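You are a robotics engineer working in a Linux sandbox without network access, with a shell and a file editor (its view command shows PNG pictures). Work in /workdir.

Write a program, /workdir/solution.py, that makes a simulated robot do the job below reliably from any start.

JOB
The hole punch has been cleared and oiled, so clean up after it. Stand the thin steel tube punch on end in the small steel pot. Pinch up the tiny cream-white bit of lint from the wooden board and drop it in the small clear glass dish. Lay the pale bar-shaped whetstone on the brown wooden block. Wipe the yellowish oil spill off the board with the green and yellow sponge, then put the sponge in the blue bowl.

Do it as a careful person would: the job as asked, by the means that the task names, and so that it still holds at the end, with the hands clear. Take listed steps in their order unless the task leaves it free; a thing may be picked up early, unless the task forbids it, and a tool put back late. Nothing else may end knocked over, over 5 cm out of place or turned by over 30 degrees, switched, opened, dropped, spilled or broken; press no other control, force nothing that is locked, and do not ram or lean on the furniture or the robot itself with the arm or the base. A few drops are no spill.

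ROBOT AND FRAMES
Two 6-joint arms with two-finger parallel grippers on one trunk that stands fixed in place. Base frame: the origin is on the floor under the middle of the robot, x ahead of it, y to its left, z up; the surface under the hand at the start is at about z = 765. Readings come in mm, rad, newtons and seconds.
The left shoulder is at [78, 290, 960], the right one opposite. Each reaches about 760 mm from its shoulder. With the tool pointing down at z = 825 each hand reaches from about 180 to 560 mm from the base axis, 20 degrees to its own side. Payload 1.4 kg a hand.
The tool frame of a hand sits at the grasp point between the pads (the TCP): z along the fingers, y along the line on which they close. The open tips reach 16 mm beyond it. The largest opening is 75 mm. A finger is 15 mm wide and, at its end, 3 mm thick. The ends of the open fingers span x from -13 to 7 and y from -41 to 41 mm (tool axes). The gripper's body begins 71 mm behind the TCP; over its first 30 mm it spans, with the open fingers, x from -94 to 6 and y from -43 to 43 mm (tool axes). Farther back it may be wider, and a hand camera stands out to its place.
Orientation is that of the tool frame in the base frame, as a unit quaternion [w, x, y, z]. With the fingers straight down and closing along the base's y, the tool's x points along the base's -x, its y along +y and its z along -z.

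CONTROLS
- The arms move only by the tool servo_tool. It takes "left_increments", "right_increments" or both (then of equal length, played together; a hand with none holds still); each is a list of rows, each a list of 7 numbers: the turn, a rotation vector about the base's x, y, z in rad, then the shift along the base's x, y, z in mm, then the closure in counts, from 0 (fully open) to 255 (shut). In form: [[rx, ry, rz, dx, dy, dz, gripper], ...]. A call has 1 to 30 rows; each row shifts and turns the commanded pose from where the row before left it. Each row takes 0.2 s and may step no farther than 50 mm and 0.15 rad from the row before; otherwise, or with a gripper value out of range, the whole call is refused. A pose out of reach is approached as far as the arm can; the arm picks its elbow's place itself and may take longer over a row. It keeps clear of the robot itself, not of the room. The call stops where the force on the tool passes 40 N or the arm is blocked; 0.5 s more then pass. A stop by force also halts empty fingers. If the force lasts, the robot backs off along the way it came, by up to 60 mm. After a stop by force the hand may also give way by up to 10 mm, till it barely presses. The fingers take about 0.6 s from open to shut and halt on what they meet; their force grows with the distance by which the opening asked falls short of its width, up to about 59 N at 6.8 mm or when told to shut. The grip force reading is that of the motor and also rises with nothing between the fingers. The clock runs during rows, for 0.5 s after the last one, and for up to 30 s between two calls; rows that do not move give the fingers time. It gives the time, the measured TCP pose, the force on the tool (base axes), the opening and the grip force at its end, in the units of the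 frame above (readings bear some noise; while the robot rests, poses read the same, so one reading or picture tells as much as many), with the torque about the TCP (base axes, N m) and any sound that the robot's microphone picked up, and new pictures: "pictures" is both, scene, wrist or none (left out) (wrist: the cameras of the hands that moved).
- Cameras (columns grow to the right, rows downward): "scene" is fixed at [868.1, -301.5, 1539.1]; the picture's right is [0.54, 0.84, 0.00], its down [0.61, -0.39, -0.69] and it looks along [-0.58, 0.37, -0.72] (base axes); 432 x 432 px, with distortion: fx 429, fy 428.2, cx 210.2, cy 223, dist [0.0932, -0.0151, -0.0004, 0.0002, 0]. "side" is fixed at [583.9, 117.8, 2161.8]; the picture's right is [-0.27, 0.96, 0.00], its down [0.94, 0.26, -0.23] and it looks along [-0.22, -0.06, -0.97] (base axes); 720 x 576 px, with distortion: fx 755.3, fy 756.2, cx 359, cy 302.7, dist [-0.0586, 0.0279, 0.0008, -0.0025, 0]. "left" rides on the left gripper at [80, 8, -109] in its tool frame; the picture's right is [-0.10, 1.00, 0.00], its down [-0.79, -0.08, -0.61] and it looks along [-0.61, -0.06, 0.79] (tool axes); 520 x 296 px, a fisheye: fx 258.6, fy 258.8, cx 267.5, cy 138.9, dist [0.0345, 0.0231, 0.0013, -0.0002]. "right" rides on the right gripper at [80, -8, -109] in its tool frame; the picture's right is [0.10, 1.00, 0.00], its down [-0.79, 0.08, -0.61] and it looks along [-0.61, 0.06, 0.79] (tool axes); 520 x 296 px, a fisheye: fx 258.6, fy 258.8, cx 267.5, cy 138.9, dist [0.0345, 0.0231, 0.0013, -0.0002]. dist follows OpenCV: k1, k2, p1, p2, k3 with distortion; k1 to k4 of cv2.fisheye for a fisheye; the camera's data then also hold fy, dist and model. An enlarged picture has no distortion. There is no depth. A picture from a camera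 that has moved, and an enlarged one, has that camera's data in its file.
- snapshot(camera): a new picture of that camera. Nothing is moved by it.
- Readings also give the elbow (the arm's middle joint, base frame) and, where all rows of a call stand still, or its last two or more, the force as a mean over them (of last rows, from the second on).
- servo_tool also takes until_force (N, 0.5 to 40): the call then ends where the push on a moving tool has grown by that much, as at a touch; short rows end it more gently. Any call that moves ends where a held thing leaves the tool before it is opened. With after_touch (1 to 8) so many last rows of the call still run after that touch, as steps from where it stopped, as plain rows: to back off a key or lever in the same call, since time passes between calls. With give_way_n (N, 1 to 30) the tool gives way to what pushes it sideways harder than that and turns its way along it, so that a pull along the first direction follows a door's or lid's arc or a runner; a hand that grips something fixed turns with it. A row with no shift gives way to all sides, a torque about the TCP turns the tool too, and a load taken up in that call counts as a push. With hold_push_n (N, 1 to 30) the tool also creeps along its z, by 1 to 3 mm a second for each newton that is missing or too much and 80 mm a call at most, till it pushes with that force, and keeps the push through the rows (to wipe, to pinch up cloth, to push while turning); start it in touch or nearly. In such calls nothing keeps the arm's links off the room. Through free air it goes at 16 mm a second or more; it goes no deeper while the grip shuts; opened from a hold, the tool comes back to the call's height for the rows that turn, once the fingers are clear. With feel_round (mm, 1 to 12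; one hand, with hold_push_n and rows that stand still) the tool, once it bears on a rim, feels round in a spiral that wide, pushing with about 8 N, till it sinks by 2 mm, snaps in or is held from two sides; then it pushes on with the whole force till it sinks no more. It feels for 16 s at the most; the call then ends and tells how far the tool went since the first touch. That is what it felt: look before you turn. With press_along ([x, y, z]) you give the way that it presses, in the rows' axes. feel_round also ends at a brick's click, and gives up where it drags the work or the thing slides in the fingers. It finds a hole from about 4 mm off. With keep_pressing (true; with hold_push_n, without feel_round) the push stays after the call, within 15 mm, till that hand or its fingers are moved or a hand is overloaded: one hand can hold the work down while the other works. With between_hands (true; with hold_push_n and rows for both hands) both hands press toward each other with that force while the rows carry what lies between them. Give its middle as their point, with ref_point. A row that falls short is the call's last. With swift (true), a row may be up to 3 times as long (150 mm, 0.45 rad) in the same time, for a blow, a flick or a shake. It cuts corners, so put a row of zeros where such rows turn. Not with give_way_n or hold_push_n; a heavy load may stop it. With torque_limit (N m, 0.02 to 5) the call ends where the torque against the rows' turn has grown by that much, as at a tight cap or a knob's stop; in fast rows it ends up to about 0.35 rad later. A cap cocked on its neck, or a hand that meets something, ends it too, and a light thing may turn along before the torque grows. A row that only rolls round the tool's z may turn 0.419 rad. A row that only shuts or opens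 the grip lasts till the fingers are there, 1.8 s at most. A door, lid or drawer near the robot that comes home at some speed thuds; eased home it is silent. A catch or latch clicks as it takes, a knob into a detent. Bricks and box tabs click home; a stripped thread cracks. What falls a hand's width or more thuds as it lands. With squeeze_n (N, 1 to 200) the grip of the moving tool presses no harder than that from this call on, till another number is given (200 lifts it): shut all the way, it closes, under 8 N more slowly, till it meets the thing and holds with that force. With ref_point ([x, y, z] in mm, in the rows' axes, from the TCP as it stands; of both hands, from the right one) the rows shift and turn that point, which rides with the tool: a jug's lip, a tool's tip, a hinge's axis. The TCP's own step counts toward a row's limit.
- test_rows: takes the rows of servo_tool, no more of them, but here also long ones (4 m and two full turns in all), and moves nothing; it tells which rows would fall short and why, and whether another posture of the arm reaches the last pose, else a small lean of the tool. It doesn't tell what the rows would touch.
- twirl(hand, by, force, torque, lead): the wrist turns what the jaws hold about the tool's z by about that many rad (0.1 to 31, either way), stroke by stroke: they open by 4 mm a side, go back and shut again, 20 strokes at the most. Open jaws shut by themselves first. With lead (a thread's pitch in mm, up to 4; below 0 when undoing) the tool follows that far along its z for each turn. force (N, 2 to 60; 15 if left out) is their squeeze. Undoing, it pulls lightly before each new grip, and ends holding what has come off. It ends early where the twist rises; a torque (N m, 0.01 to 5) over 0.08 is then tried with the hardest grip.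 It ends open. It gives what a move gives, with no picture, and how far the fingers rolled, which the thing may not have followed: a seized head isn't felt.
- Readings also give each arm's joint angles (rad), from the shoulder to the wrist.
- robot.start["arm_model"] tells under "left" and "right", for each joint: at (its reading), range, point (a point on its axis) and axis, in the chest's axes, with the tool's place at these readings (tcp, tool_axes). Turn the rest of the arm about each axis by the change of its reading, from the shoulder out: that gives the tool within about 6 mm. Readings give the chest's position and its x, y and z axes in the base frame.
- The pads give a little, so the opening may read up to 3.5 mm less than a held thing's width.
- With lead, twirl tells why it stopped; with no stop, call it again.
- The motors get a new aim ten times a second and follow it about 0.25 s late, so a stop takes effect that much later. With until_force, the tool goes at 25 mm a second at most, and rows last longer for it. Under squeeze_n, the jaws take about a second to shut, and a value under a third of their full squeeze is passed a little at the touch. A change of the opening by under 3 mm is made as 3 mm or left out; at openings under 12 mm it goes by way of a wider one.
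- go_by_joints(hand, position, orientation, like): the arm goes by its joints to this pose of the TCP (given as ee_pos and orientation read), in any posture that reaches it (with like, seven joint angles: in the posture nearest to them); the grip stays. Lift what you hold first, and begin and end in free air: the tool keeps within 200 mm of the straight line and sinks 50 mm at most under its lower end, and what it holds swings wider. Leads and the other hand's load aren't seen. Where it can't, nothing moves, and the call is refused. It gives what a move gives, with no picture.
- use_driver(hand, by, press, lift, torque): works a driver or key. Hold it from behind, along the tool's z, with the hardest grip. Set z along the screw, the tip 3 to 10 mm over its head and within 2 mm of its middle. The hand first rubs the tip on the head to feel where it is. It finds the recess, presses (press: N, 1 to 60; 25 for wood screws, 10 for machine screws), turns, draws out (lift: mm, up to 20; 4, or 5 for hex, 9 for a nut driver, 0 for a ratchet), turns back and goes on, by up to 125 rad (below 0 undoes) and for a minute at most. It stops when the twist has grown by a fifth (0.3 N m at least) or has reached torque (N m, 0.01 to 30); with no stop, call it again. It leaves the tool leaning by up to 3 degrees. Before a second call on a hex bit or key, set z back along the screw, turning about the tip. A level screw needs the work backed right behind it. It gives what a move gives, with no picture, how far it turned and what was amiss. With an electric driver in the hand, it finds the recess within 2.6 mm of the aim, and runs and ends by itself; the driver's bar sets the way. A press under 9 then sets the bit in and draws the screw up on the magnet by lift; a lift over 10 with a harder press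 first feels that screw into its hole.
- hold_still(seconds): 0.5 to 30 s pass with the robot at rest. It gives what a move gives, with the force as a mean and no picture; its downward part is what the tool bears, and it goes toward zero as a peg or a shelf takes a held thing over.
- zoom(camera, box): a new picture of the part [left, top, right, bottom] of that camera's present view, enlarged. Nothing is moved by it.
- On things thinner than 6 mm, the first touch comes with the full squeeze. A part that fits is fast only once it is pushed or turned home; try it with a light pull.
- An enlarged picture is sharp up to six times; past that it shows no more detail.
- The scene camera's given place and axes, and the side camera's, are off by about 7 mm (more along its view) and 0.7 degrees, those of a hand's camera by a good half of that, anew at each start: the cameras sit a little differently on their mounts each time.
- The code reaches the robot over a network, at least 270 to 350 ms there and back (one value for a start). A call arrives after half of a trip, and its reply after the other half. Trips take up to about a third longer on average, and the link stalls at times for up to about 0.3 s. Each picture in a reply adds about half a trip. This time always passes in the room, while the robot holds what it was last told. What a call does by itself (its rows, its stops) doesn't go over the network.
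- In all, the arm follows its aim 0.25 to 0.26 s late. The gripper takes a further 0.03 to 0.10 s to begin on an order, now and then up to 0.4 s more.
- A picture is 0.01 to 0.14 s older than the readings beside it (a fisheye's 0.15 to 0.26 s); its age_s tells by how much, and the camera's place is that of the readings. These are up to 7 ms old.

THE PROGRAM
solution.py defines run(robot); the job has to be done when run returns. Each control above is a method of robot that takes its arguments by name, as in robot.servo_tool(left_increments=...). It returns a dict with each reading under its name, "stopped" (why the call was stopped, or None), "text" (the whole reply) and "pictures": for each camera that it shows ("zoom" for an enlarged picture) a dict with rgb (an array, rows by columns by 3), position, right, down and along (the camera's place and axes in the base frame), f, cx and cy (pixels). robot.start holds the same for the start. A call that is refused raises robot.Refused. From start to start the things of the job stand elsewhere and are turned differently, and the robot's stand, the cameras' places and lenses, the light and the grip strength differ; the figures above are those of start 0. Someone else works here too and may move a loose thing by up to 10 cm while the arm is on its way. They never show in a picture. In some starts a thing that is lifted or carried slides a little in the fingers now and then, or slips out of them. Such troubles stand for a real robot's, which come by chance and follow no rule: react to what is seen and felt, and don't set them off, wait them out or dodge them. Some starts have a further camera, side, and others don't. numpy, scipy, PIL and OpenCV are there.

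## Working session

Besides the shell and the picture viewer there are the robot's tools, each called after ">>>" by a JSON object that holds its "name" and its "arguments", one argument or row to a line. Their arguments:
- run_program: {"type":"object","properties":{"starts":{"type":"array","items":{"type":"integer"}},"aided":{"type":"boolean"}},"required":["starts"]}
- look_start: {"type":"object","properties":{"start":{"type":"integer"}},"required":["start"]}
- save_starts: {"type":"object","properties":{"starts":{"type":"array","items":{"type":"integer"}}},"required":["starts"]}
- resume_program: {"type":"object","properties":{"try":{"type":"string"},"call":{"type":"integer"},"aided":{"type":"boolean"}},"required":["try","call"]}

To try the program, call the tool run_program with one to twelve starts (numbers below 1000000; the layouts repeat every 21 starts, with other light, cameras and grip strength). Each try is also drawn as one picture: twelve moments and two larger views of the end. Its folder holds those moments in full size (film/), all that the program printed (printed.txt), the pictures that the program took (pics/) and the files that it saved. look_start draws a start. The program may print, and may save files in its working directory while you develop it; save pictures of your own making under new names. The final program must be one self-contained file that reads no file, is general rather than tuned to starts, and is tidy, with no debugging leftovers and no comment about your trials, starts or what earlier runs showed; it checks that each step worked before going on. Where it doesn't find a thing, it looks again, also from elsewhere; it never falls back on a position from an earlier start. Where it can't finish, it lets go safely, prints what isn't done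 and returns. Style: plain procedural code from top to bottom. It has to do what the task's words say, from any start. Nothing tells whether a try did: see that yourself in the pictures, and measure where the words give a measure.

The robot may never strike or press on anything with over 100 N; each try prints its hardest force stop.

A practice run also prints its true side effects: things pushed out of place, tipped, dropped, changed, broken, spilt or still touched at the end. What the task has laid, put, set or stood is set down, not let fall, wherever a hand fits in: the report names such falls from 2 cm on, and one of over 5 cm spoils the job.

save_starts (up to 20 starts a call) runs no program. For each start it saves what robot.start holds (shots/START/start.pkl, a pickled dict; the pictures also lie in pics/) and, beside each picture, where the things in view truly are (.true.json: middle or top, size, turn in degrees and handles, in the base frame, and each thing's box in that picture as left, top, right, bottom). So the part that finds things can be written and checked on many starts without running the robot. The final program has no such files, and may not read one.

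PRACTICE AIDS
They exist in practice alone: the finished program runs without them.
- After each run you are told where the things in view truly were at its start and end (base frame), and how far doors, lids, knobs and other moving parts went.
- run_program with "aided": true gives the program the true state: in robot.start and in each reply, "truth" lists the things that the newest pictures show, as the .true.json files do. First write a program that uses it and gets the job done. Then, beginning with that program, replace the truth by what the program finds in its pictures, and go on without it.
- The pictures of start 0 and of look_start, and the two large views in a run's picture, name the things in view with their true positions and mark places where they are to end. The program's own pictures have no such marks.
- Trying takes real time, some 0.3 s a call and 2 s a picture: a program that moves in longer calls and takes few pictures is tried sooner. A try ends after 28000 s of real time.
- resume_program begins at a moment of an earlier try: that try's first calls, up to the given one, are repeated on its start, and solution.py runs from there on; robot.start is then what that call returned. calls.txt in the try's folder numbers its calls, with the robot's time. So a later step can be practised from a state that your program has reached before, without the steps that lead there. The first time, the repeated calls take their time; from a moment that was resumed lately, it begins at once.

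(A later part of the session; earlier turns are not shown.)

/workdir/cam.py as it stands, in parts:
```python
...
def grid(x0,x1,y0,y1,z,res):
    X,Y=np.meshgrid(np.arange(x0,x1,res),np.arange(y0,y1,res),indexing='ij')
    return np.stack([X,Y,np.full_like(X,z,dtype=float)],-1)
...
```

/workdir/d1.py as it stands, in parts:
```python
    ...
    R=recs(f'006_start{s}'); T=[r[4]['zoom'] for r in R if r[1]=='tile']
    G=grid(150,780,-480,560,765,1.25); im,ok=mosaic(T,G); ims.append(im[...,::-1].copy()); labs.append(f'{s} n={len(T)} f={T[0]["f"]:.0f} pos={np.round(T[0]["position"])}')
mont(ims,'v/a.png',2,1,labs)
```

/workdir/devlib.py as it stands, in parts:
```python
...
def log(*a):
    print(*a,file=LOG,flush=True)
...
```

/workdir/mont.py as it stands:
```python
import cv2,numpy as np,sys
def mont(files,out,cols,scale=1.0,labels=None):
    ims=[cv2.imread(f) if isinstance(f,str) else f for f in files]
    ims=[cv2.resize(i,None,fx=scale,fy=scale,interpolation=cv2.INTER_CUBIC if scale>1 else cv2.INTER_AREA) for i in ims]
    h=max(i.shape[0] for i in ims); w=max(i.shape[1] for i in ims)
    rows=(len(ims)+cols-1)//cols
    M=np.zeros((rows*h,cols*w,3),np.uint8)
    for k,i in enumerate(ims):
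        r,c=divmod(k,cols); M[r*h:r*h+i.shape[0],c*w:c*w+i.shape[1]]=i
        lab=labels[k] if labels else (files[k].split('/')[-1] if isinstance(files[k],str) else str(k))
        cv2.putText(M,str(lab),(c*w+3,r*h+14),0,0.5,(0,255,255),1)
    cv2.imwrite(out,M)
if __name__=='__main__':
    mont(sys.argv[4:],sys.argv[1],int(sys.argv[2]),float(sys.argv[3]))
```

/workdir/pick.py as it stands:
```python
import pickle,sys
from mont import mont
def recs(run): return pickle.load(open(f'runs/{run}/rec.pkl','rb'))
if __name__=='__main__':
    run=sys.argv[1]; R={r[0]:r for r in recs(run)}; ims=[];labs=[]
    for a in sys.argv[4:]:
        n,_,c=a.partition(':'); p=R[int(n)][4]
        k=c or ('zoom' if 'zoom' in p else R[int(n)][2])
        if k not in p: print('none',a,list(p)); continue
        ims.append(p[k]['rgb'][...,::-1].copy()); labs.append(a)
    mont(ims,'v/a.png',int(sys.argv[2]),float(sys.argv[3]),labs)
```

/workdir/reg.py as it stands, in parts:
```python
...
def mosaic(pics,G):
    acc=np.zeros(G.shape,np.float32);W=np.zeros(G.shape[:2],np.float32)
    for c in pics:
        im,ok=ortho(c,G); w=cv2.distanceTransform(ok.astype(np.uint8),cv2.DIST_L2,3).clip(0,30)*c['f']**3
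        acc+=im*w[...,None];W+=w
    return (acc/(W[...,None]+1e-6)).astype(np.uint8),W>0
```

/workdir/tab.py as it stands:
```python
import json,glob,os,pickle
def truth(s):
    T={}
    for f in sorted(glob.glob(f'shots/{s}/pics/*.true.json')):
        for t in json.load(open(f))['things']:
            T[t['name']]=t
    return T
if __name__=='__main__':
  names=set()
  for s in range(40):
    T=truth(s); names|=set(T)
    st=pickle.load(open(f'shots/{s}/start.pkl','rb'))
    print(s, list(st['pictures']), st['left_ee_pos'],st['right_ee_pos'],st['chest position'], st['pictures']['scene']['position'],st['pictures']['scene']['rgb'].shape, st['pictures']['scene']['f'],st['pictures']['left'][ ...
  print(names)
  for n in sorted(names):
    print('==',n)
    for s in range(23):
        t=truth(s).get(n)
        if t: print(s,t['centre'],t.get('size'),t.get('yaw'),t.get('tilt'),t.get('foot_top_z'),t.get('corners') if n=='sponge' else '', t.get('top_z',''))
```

View /workdir/v/a.png

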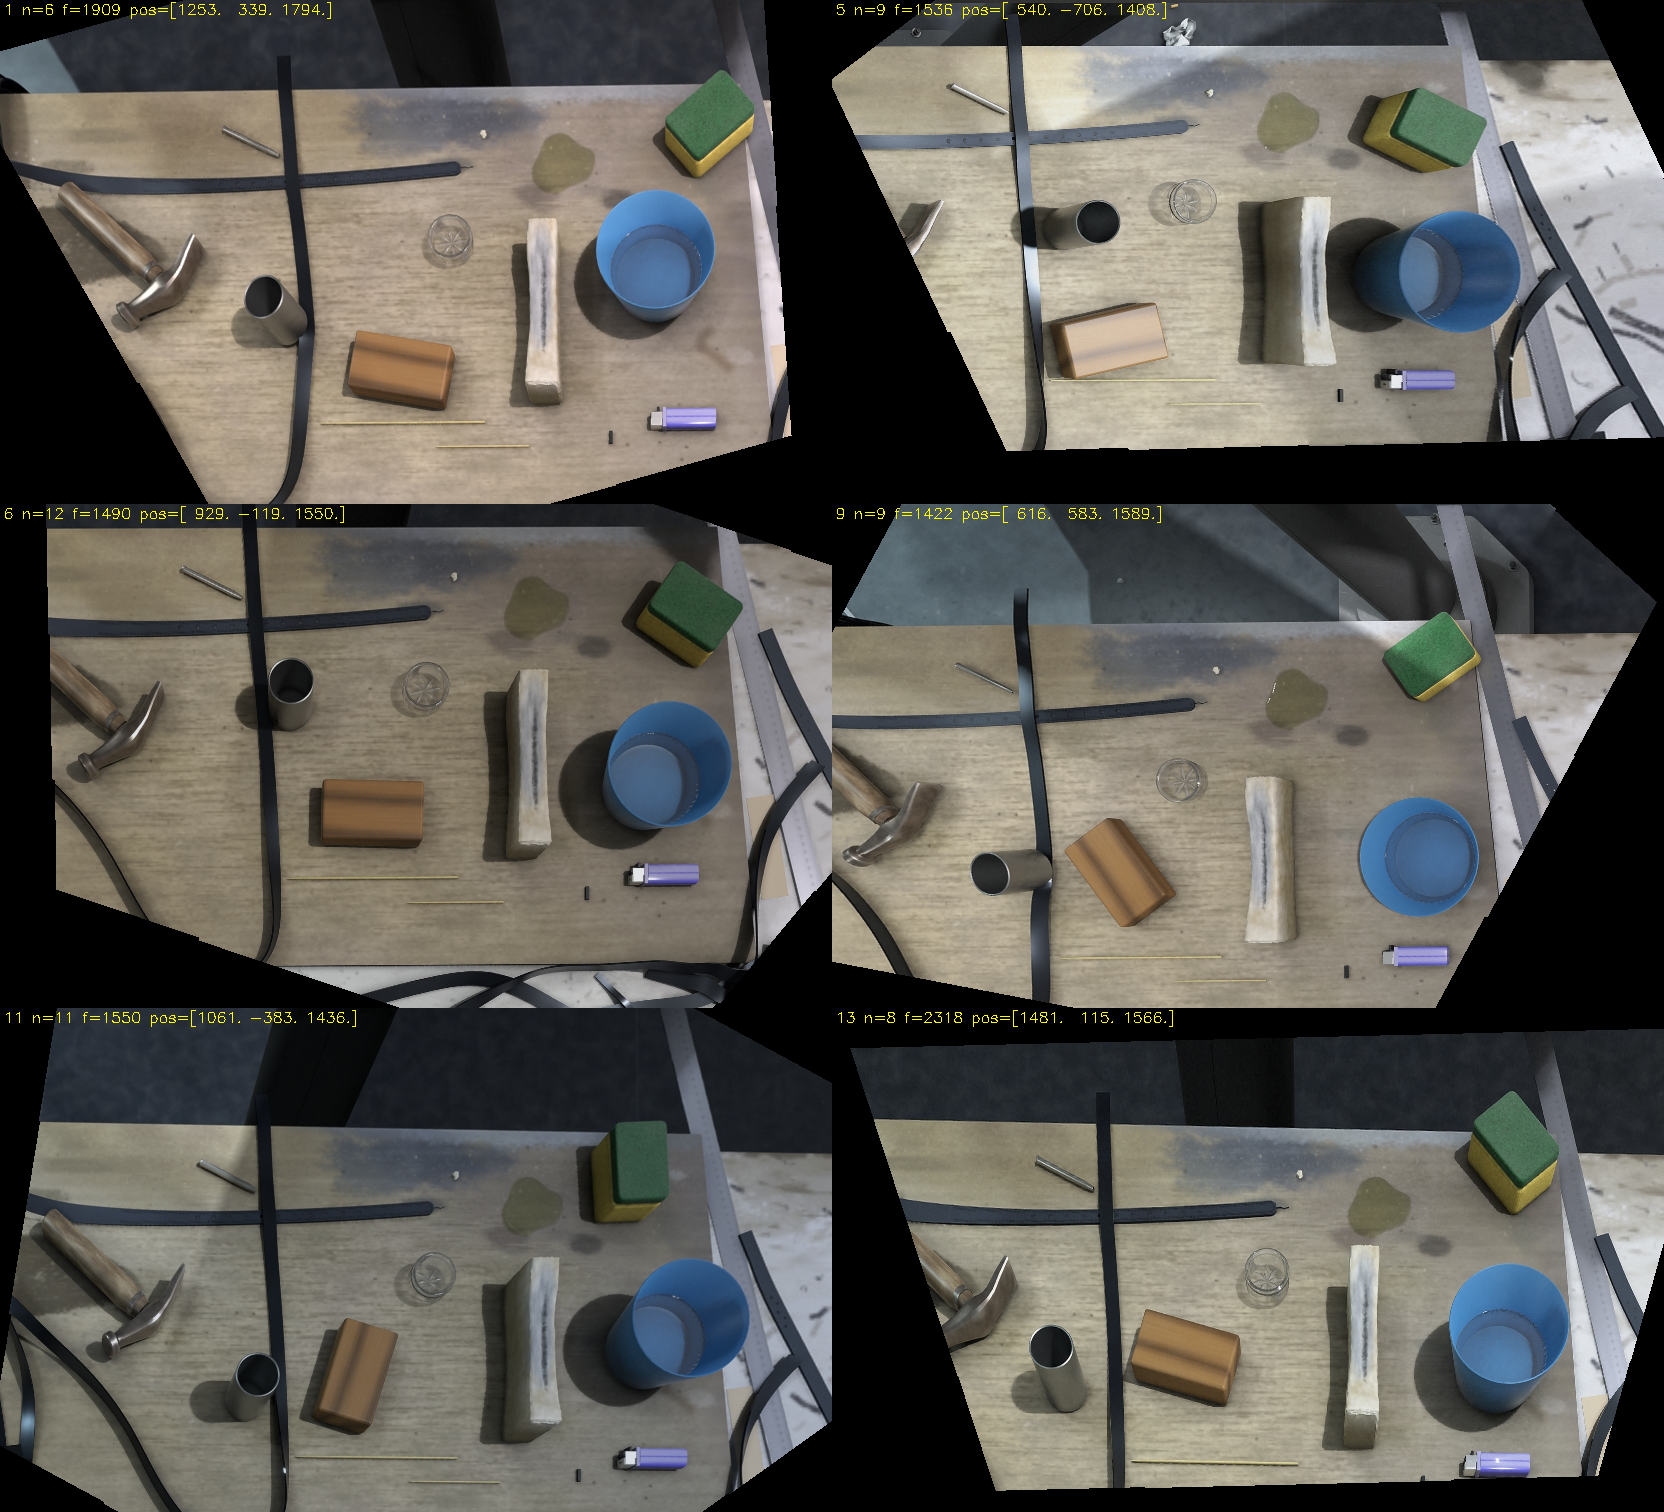

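```bash
cd /workdir; grep "out of reach" runs/006*/log.txt | sed -E 's/ypr.*short by/short by/' | cut -c1-150; python -c "
from pick import *
import numpy as np
for s in (1,5,6,9,11,13,18,20):
    first={}
    for r in recs(f'006_start{s}'):
        for t in r[3].get('truth') or []:
            if 'centre' not in t: continue
            k=t['name']; c=np.array(t['centre'])
            if k in ('belt blank',): continue
            if k in first and np.linalg.norm(first[k]-c)>4: print(s,r[0],r[1],k,first[k],c)
            first[k]=c
"
cat > d2.py <<'E'
from pick import *
import sys
ims=[];labs=[]
for tag in sys.argv[1].split(','):
  for s in sys.argv[2:]:
    for r in recs(f'006_start{s}'):
        if r[1].split()[0]==tag: ims.append(r[4][r[2]]['rgb'][...,::-1].copy()); labs.append(f'{s} {tag}')
mont(ims,'v/a.png',len(sys.argv)-2,0.9,labs)
E
python d2.py punch,punch2,pot,lint,lint2,dish 5 9 13
```

```text
runs/006_start11/log.txt:14 pot ->[ 616.6 -221.6  922.2] r t 16.4 p [498.3, -190.6, 863.6] short by 12.0 mm and 0.052 rad)']
runs/006_start13/log.txt:11 pot ->[ 600.4 -237.8  922.2] r t 14.4 p [574.8, -203.8, 891.8] short by 22.0 mm and 0.087 rad)']
runs/006_start18/log.txt:18 block ->[535.4 -26.  895.7] l t 27.3 p [507.1, 1.8, 863.6] short by 14.0 mm and 0.035 rad)"]
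runs/006_start9/log.txt:16 dish ->[492.2 -32.5 853.7] l t 25.2 p [451.2, -26.4, 838.2] short by 8.0 mm and 0.017 rad)"]
runs/006_start9/log.txt:18 stone ->[515.6  80.  935.5] l t 28.2 p [517.7, -27.3, 904.0] short by 8.0 mm and 0.052 rad)"]
```

View /workdir/v/a.png

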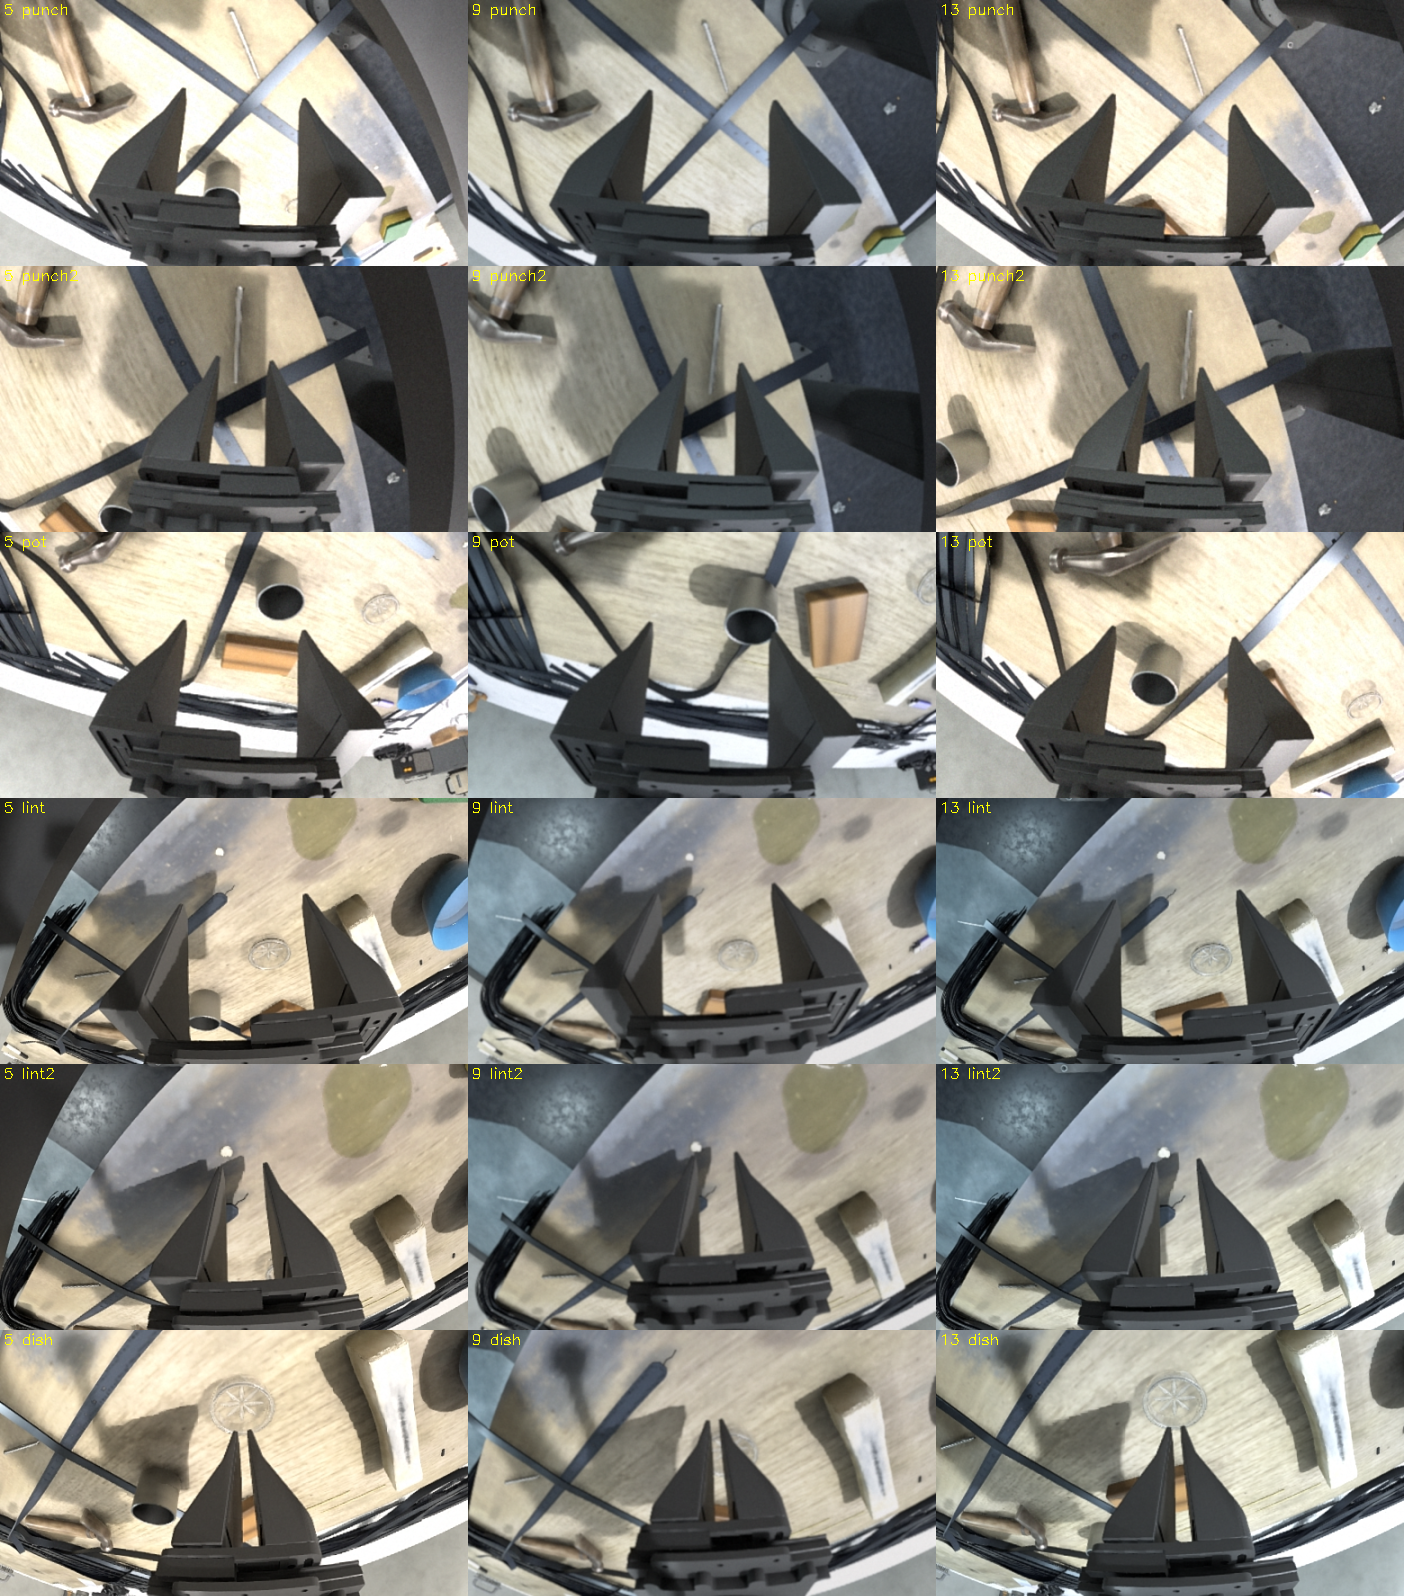

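```bash
cd /workdir; cat > data.py <<'E'
from pick import recs
from tab import truth
import numpy as np,glob
NAMES=dict(punch='fine hole punch',pot='tool pot',lint='bit of lint',dish='glass dish',stone='whetstone',block='burnishing block',sponge='sponge',bowl='water bowl')
def true(s):
    T=truth(s); sh=np.array(T['glass dish']['centre'])-[400,13,774]
    o={k:(np.array(T[n]['centre'],float),T[n].get('yaw',0)) for k,n in NAMES.items() if n in T}
    o['lint']=(np.array([260,50,767.])+sh,0); o['punch']=(np.array([268,-240,768.])+sh,64); o['oil']=(np.array([295,155,765.])+sh,0)
    return o
def tilesets():
    for s in (1,5,6,9,11,13,18,20):
        yield s,[r[4]['zoom'] for r in recs(f'006_start{s}') if r[1]=='tile']
E
cat > d3.py <<'E'
from reg import *
from data import *
from mont import mont
ims=[]
S=list(tilesets())
for k,z in(('dish',770),('punch',768),('pot',815),('lint',767),('block',787),('stone',810)):
  for s,T in S:
    p=true(s)[k][0]; h=dict(block=90,stone=125).get(k,60)
    ims.append(mosaic(T,grid(p[0]-h,p[0]+h,p[1]-h,p[1]+h,z,h/100))[0][:200,:200,::-1].copy())
mont(ims,'v/a.png',8,1,[s for s,_ in S]*6)
E
python d3.py
```

```text
(no output)
```

View /workdir/v/a.png

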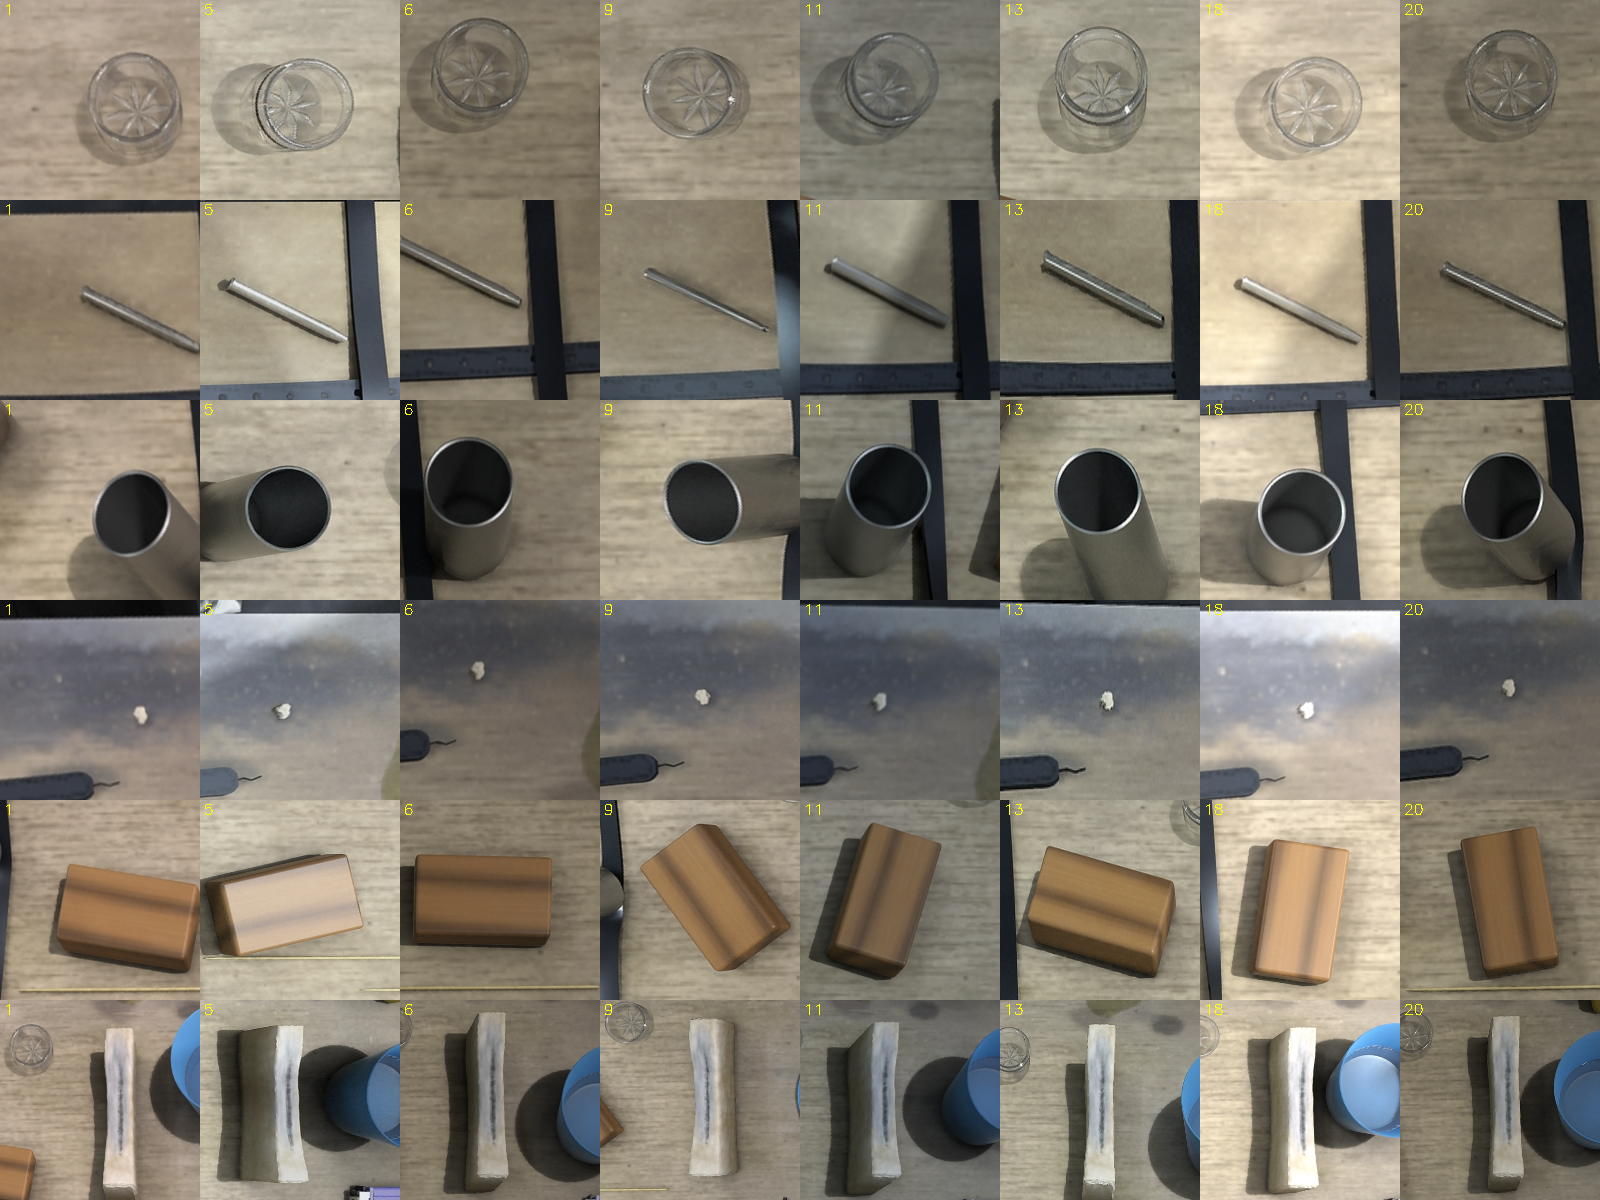

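```bash
cd /workdir; cat > see.py <<'E'
import cv2
import numpy as np
from scipy.optimize import least_squares
from scipy.spatial.transform import Rotation

BOARD = 765.0
WORK_AREA = (170, 770, -470, 540)

# name: height of the face that is matched, its length and width (mm), round or not
SHAPES = {
    "punch": (3, 78, 7, False),
    "pot": (50, 48, 48, True),
    "lint": (3, 8, 8, True),
    "dish": (17, 53, 53, True),
    "stone": (45, 197, 38, False),
    "block": (22, 118, 68, False),
    "oil": (0, 62, 62, True),
    "sponge": (32, 88, 58, False),
    "bowl": (56, 140, 140, True),
}


def unit(yaw):
    return np.array([np.cos(np.radians(yaw)), np.sin(np.radians(yaw)), 0.0])


def camera_axes(cam):
    return np.array([cam["right"], cam["down"], cam["along"]], float)


def project(cam, points):
    d = (np.asarray(points, float) - cam["position"]) @ camera_axes(cam).T
    depth = np.maximum(d[..., 2], 1e-3)
    x, y = d[..., 0] / depth, d[..., 1] / depth
    k = cam.get("dist")
    if k is not None and cam["model"] == "fisheye":
        r = np.hypot(x, y) + 1e-9
        t = np.arctan(r)
        s = t * np.polyval([k[3], k[2], k[1], k[0], 1], t * t) / r
        x, y = x * s, y * s
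    elif k is not None:
        s = np.polyval([k[4], k[1], k[0], 1], np.minimum(x * x + y * y, 1.5))
        x, y = x * s, y * s
    return np.stack([cam["cx"] + cam["f"] * x, cam["cy"] + cam.get("fy", cam["f"]) * y], -1)


def level_grid(area, z, step):
    x, y = np.meshgrid(np.arange(area[0], area[1], step), np.arange(area[2], area[3], step), indexing="ij")
    return np.stack([x, y, np.full(x.shape, z)], -1)


def around(place, half):
    return place[0] - half, place[0] + half, place[1] - half, place[1] + half


def blur(image, sigma):
    return cv2.GaussianBlur(image, (0, 0), sigma)


def top_view(cams, grid):
    """The pictures laid onto a level grid: log colours, and where the grid was seen."""
    total = np.zeros(grid.shape, np.float32)
    weight = np.zeros(grid.shape[:2], np.float32)
    step = grid[1, 0, 0] - grid[0, 0, 0]
    for cam in cams:
        uv = project(cam, grid).astype(np.float32).clip(-9, 9999)
        reach = np.linalg.norm(grid - cam["position"], axis=-1)
        clear = cam.get("clear", np.ones(cam["rgb"].shape[:2], np.uint8))
        seen = cv2.remap(clear, uv, None, cv2.INTER_NEAREST) * (reach < 3 * (cam["position"][2] - grid[0, 0, 2]))
        if seen.any():
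            w = cv2.distanceTransform(seen, cv2.DIST_L2, 3).clip(0, 20)
            smooth = blur(cam["rgb"].astype(np.float32), 0.4 * step * cam["f"] / np.median(reach[seen > 0]))
            total += w[..., None] * cv2.remap(smooth, uv, None, cv2.INTER_LINEAR, borderMode=cv2.BORDER_REPLICATE)
            weight += w
    return np.log(total / (weight[..., None] + 1e-6) + 10), weight > 0


def local_mean(image, seen, sigma):
    w = seen.astype(np.float32)
    return blur(image * w, sigma) / (blur(w, sigma) + 1e-6)


def tint(name, view):
    """How much each spot has the colour of the thing; about 1 more on it than on the board."""
    r, g, b = view[..., 0], view[..., 1], view[..., 2]
    return {"punch": (b - r) / 0.15, "pot": -g / 0.9, "lint": np.minimum(r, b) / 0.4, "dish": g,
            "stone": np.minimum(r, b) / 0.35, "block": (r - g) / 0.15, "oil": (2 * g - r - b) / 0.2,
            "sponge": (g - np.maximum(r, b)) / 0.35, "bowl": (b - r) / 0.6}[name]


def edge_field(view, seen):
    """Edges as complex numbers: twice the angle of the gradient, of length 1 where it is strong."""
    g = (cv2.Sobel(view, cv2.CV_32F, 0, 1) + 1j * cv2.Sobel(view, cv2.CV_32F, 1, 0)) / 8
    field = (g * g).mean(2) / ((abs(g) ** 2).mean(2) + 0.035 ** 2)
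    return field * cv2.erode(seen.astype(np.uint8), np.ones((3, 3)))


def correlate(image, kernel):
    return cv2.filter2D(image.astype(np.float32), -1, kernel.astype(np.float32), borderType=cv2.BORDER_CONSTANT)


def match(name, cams, area, step, yaws):
    height, length, width, is_round = SHAPES[name]
    grid = level_grid(area, BOARD + height, step)
    view, seen = top_view(cams, grid)
    edges = edge_field(view, seen)
    colour = tint(name, view)
    colour = np.clip(colour - local_mean(colour, seen, (20 + width) / step), -1.2, 1.2) * seen
    eye = cams[0]["position"]
    lean = (eye[:2] - grid.mean((0, 1))[:2]) * height / (eye[2] - BOARD)
    band = 4 + width / 8
    n = int((np.hypot(length, width) / 2 + np.linalg.norm(lean) + 2 * band) / step) + 2
    x, y = np.mgrid[-n:n + 1, -n:n + 1] * step
    best = (-9,)
    for yaw in [0] if is_round else yaws:
        c, s, _ = unit(yaw)

        def outside(dx, dy, shrink=0):
            u, v = c * (x - dx) + s * (y - dy), c * (y - dy) - s * (x - dx)
            return shrink + (np.hypot(u, v) - width / 2 if is_round else np.maximum(abs(u) - length / 2, abs(v) - width / 2))

        top = outside(0, 0)
        body = np.min([outside(*(lean * t), 20 * t * (name == "bowl")) for t in np.linspace(0, 1, 9)], 0)
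        normal = np.gradient(top, step, axis=0) + 1j * np.gradient(top, step, axis=1)
        rim = np.exp(-(top / max(step, 0.025 * width + 0.8)) ** 2 / 2)
        kernel = normal ** 2 * rim / rim.sum()
        outline = correlate(edges.real, kernel.real) + correlate(edges.imag, kernel.imag)
        if name == "dish":
            spoke = (x - lean[0] / 2) + 1j * (y - lean[1] / 2)
            kernel = -np.exp(2j * np.angle(spoke)) * (abs(spoke) > 3) * (abs(spoke) < 17)
            contrast = 3 * (correlate(edges.real, kernel.real) + correlate(edges.imag, kernel.imag)) / abs(kernel).sum()
        else:
            ring = (body > band / 3) & (body < 4 * band / 3)
            side = c * y - s * x > 0
            parts = [ring & side, ring & ~side]
            if is_round:
                parts = [p & q for p in parts for q in (x > 0, x <= 0)]
            inner = top < 0
            sides = np.array([correlate(colour, p / p.sum()) for p in parts])
            contrast = correlate(colour, inner / inner.sum()) - (sides.max(0) + sides.mean(0)) / 2
        yield yaw, grid, outline, contrast
E
cat > d4.py <<'E'
from see import *
from data import *
import sys,time
np.set_printoptions(suppress=True,linewidth=200,precision=2)
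for name in sys.argv[1:]:
  for s,T in tilesets():
    p,yw=true(s)[name]; step=1.25 if name in('punch','lint','dish') else 2.5 if name in('pot','oil') else 4
    t=time.time(); R=list(match(name,T,WORK_AREA,step,range(0,180,6 if name in('punch','stone') else 12)))
    G=R[0][1]; O=np.array([r[2] for r in R]); C=np.array([r[3] for r in R])
    S=np.sqrt(O.clip(0)*C.clip(0)) ; near=np.linalg.norm(G[...,:2]-p[:2],axis=-1)<35+SHAPES[name][1]/3
    out=f'{name} {s:2d} {time.time()-t:.1f}s'
    for m in(near,~near):
        i=np.unravel_index((S*m).argmax(),S.shape); out+=f' | {S[i]:.2f} o{O[i]:.2f} c{C[i]:.2f} at {(G[i[1:]]-p)[:2].round()} yaw {R[i[0]][0]}'
    print(out,'true yaw',yw)
E
python d4.py punch pot lint dish stone block oil sponge bowl
```

```text
punch  1 3.9s | 0.73 o0.59 c0.90 at [10. 21.] yaw 66 | 0.85 o0.66 c1.08 at [ 118. -162.] yaw 48 true yaw 64
punch  5 4.2s | 0.65 o0.64 c0.66 at [  4. -12.] yaw 66 | 0.72 o0.57 c0.91 at [320.  66.] yaw 6 true yaw 64
punch  6 3.9s | 0.80 o0.67 c0.94 at [-19. -29.] yaw 66 | 0.68 o0.51 c0.91 at [326. 646.] yaw 6 true yaw 64
punch  9 3.9s | 0.68 o0.55 c0.84 at [-2.  0.] yaw 66 | 0.62 o0.56 c0.70 at [ -69. -141.] yaw 90 true yaw 64
punch 11 3.8s | 0.73 o0.60 c0.89 at [-7. -8.] yaw 60 | 0.76 o0.68 c0.84 at [-12. 476.] yaw 0 true yaw 64
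punch 13 3.2s | 0.84 o0.68 c1.05 at [-8.  0.] yaw 60 | 0.71 o0.70 c0.71 at [-20. 546.] yaw 42 true yaw 64
punch 18 4.3s | 0.70 o0.65 c0.76 at [ 4. -2.] yaw 66 | 0.67 o0.56 c0.79 at [363.  75.] yaw 0 true yaw 64
punch 20 4.1s | 0.73 o0.60 c0.90 at [-6. -2.] yaw 66 | 0.62 o0.62 c0.62 at [152. -81.] yaw 156 true yaw 64
pot  1 0.1s | 0.74 o0.71 c0.76 at [ 7. 18.] yaw 0 | 0.45 o0.27 c0.74 at [-236. -296.] yaw 0 true yaw 143.0
pot  5 0.2s | 0.96 o0.86 c1.08 at [ 4. -6.] yaw 0 | 0.74 o0.57 c0.95 at [ 12. -74.] yaw 0 true yaw -89.0
pot  6 0.2s | 0.70 o0.79 c0.63 at [-10. -20.] yaw 0 | 0.41 o0.22 c0.75 at [ 28. 228.] yaw 0 true yaw 160.0
pot  9 0.2s | 0.75 o0.72 c0.78 at [2. 2.] yaw 0 | 0.33 o0.26 c0.43 at [-304.  662.] yaw 0 true yaw -69.0
pot 11 0.2s | 0.80 o0.82 c0.79 at [-8. -7.] yaw 0 | 0.40 o0.39 c0.40 at [ 22. -57.] yaw 0 true yaw 136.0
pot 13 0.1s | 1.00 o0.85 c1.17 at [-5.  0.] yaw 0 | 0.40 o0.30 c0.54 at [-288.  258.] yaw 0 true yaw 13.0
pot 18 0.2s | 0.76 o0.81 c0.71 at [6. 2.] yaw 0 | 0.42 o0.38 c0.47 at [-196.   70.] yaw 0 true yaw -17.0
pot 20 0.1s | 0.76 o0.72 c0.80 at [-1.  2.] yaw 0 | 0.51 o0.37 c0.71 at [ 16. 376.] yaw 0 true yaw -24.0
lint  1 0.4s | 0.78 o0.63 c0.97 at [ 9. 25.] yaw 0 | 0.72 o0.56 c0.93 at [ 266. -201.] yaw 0 true yaw 0
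lint  5 0.5s | 0.68 o0.59 c0.77 at [  6. -10.] yaw 0 | 0.59 o0.47 c0.74 at [-74. -35.] yaw 0 true yaw 0
lint  6 0.6s | 0.74 o0.55 c1.01 at [-19. -14.] yaw 0 | 0.62 o0.35 c1.07 at [ 182. -414.] yaw 0 true yaw 0
lint  9 0.5s | 0.84 o0.70 c1.01 at [-2.  1.] yaw 0 | 0.66 o0.43 c1.01 at [ 208. -406.] yaw 0 true yaw 0
lint 11 0.6s | 0.75 o0.55 c1.03 at [  0. -12.] yaw 0 | 0.90 o0.55 c1.47 at [ 209. -438.] yaw 0 true yaw 0
lint 13 0.5s | 0.69 o0.51 c0.94 at [0. 5.] yaw 0 | 0.56 o0.37 c0.84 at [ 170. -394.] yaw 0 true yaw 0
lint 18 0.6s | 0.58 o0.57 c0.59 at [6. 4.] yaw 0 | 0.60 o0.40 c0.91 at [ 322. -205.] yaw 0 true yaw 0
lint 20 0.5s | 0.74 o0.55 c0.99 at [-8.  5.] yaw 0 | 0.58 o0.39 c0.86 at [ 190. -402.] yaw 0 true yaw 0
dish  1 0.5s | 0.46 o0.46 c0.45 at [ 8. 22.] yaw 0 | 0.31 o0.39 c0.25 at [  79. -207.] yaw 0 true yaw -90.0
dish  5 0.6s | 0.31 o0.21 c0.45 at [  8. -28.] yaw 0 | 0.40 o0.20 c0.78 at [ 198. -149.] yaw 0 true yaw -90.0
dish  6 0.8s | 0.52 o0.45 c0.60 at [-11. -14.] yaw 0 | 0.42 o0.55 c0.32 at [ -15. -177.] yaw 0 true yaw -90.0
dish  9 0.6s | 0.49 o0.40 c0.60 at [-2.  2.] yaw 0 | 0.35 o0.24 c0.53 at [  26. -299.] yaw 0 true yaw -90.0
dish 11 0.7s | 0.26 o0.15 c0.45 at [  6. -29.] yaw 0 | 0.36 o0.68 c0.19 at [ 119. -226.] yaw 0 true yaw -90.0
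dish 13 0.5s | 0.22 o0.29 c0.18 at [18.  1.] yaw 0 | 0.37 o0.37 c0.37 at [  88. -264.] yaw 0 true yaw -90.0
dish 18 0.6s | 0.50 o0.43 c0.59 at [6. 3.] yaw 0 | 0.47 o0.47 c0.48 at [   1. -218.] yaw 0 true yaw -90.0
dish 20 0.4s | 0.54 o0.46 c0.64 at [-6.  6.] yaw 0 | 0.50 o0.56 c0.44 at [  90. -220.] yaw 0 true yaw -90.0
stone  1 0.4s | 0.93 o0.73 c1.18 at [ 9. 26.] yaw 0 | 0.70 o0.45 c1.09 at [-223. -394.] yaw 90 true yaw 0.0
stone  5 0.4s | 0.86 o0.66 c1.12 at [  3. -14.] yaw 0 | 0.69 o0.43 c1.09 at [-89. 206.] yaw 24 true yaw 0.0
stone  6 0.5s | 0.79 o0.66 c0.94 at [ -9. -10.] yaw 0 | 0.69 o0.47 c1.02 at [-257. -454.] yaw 90 true yaw 0.0
stone  9 0.4s | 0.72 o0.68 c0.78 at [-5. 10.] yaw 0 | 0.68 o0.50 c0.92 at [-321.   82.] yaw 54 true yaw 0.0
stone 11 0.5s | 0.77 o0.67 c0.87 at [ -1. -18.] yaw 0 | 0.74 o0.46 c1.20 at [-113. -450.] yaw 90 true yaw 0.0
stone 13 0.4s | 0.76 o0.64 c0.91 at [3. 2.] yaw 0 | 0.85 o0.38 c1.91 at [-217. -198.] yaw 90 true yaw 0.0
stone 18 0.4s | 1.04 o0.73 c1.47 at [7. 0.] yaw 0 | 0.78 o0.42 c1.46 at [-121. -436.] yaw 90 true yaw 0.0
stone 20 0.4s | 0.97 o0.69 c1.36 at [-7. 10.] yaw 0 | 0.73 o0.45 c1.18 at [-239. -422.] yaw 90 true yaw 0.0
block  1 0.2s | 0.86 o0.64 c1.15 at [12. 24.] yaw 84 | 0.45 o0.37 c0.55 at [-188.  432.] yaw 12 true yaw 80.0
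block  5 0.2s | 0.50 o0.61 c0.42 at [ 4. -7.] yaw 108 | 0.51 o0.41 c0.64 at [-180.  369.] yaw 96 true yaw -77.0
block  6 0.2s | 0.80 o0.58 c1.11 at [ -5. -16.] yaw 84 | 0.46 o0.25 c0.82 at [-189.  348.] yaw 60 true yaw 88.0
block  9 0.2s | 0.83 o0.61 c1.12 at [-3.  9.] yaw 36 | 0.47 o0.34 c0.65 at [-263.  -59.] yaw 0 true yaw -144.0
block 11 0.2s | 0.81 o0.62 c1.06 at [ -6. -13.] yaw 168 | 0.44 o0.25 c0.76 at [-174.  351.] yaw 96 true yaw 163.0
block 13 0.2s | 0.91 o0.68 c1.23 at [1. 1.] yaw 72 | 0.52 o0.47 c0.58 at [-243. -167.] yaw 84 true yaw -105.0
block 18 0.2s | 0.68 o0.56 c0.83 at [10.  1.] yaw 168 | 0.42 o0.41 c0.44 at [-282. -171.] yaw 96 true yaw -9.0
block 20 0.2s | 0.84 o0.63 c1.14 at [-3.  8.] yaw 12 | 0.48 o0.46 c0.51 at [-307.  368.] yaw 96 true yaw 9.0
oil  1 0.1s | 0.49 o0.33 c0.72 at [ 8. 15.] yaw 0 | 0.34 o0.25 c0.47 at [-52. 228.] yaw 0 true yaw 0
oil  5 0.2s | 0.47 o0.29 c0.75 at [  8. -18.] yaw 0 | 0.38 o0.31 c0.46 at [ 22. 195.] yaw 0 true yaw 0
oil  6 0.3s | 0.38 o0.26 c0.55 at [-20. -20.] yaw 0 | 0.33 o0.25 c0.44 at [-10. 205.] yaw 0 true yaw 0
oil  9 0.1s | 0.42 o0.27 c0.65 at [-2. -5.] yaw 0 | 0.38 o0.38 c0.39 at [-58. 185.] yaw 0 true yaw 0
oil 11 0.2s | 0.43 o0.27 c0.69 at [  2. -25.] yaw 0 | 0.35 o0.33 c0.37 at [-75. 118.] yaw 0 true yaw 0
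oil 13 0.1s | 0.50 o0.33 c0.75 at [ 2. -5.] yaw 0 | 0.35 o0.33 c0.38 at [-102.  160.] yaw 0 true yaw 0
oil 18 0.2s | 0.45 o0.32 c0.64 at [ 8. -2.] yaw 0 | 0.30 o0.29 c0.31 at [-78.  95.] yaw 0 true yaw 0
oil 20 0.1s | 0.44 o0.30 c0.66 at [-10.  -2.] yaw 0 | 0.31 o0.25 c0.39 at [-10. 178.] yaw 0 true yaw 0
sponge  1 0.2s | 0.77 o0.57 c1.04 at [ 6. 25.] yaw 132 | 0.18 o0.26 c0.12 at [94. 45.] yaw 132 true yaw 0
sponge  5 0.3s | 0.70 o0.66 c0.74 at [  4. -12.] yaw 60 | 0.26 o0.30 c0.23 at [268.   4.] yaw 84 true yaw 0
sponge  6 0.4s | 0.73 o0.55 c0.97 at [-17.  -4.] yaw 60 | 0.24 o0.37 c0.16 at [219.  56.] yaw 144 true yaw 0
sponge  9 0.4s | 0.74 o0.54 c1.00 at [-2. -1.] yaw 120 | 0.28 o0.51 c0.16 at [-74.  95.] yaw 12 true yaw 0
sponge 11 0.3s | 0.65 o0.70 c0.60 at [  5. -23.] yaw 0 | 0.29 o0.23 c0.37 at [293.  33.] yaw 96 true yaw 0
sponge 13 0.3s | 0.71 o0.66 c0.77 at [8. 5.] yaw 36 | 0.25 o0.27 c0.23 at [212.  97.] yaw 24 true yaw 0
sponge 18 0.3s | 0.73 o0.54 c0.99 at [4. 9.] yaw 96 | 0.21 o0.31 c0.14 at [ 236. -107.] yaw 168 true yaw 0
sponge 20 0.3s | 0.79 o0.60 c1.03 at [-10.   7.] yaw 96 | 0.24 o0.38 c0.15 at [-142. -309.] yaw 84 true yaw 0
bowl  1 0.1s | 0.99 o0.77 c1.27 at [ 8. 22.] yaw 0 | 0.23 o0.28 c0.19 at [-252.  -94.] yaw 0 true yaw -7.0
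bowl  5 0.1s | 0.89 o0.76 c1.05 at [  4. -13.] yaw 0 | 0.26 o0.55 c0.12 at [   8. -109.] yaw 0 true yaw 142.0
bowl  6 0.1s | 0.96 o0.81 c1.13 at [-9. -6.] yaw 0 | 0.15 o0.12 c0.18 at [-345. -666.] yaw 0 true yaw 92.0
bowl  9 0.1s | 0.99 o0.80 c1.23 at [-4. -1.] yaw 0 | 0.19 o0.19 c0.18 at [-348. -537.] yaw 0 true yaw -159.0
bowl 11 0.1s | 0.82 o0.66 c1.00 at [  2. -24.] yaw 0 | 0.22 o0.30 c0.15 at [-310. -572.] yaw 0 true yaw -72.0
bowl 13 0.1s | 0.95 o0.77 c1.18 at [7. 2.] yaw 0 | 0.22 o0.27 c0.17 at [-285. -186.] yaw 0 true yaw 19.0
bowl 18 0.1s | 0.95 o0.80 c1.12 at [8. 6.] yaw 0 | 0.17 o0.21 c0.13 at [-296. -526.] yaw 0 true yaw -178.0
bowl 20 0.1s | 0.99 o0.79 c1.23 at [-9.  9.] yaw 0 | 0.17 o0.15 c0.19 at [-313. -547.] yaw 0 true yaw 4.0
```

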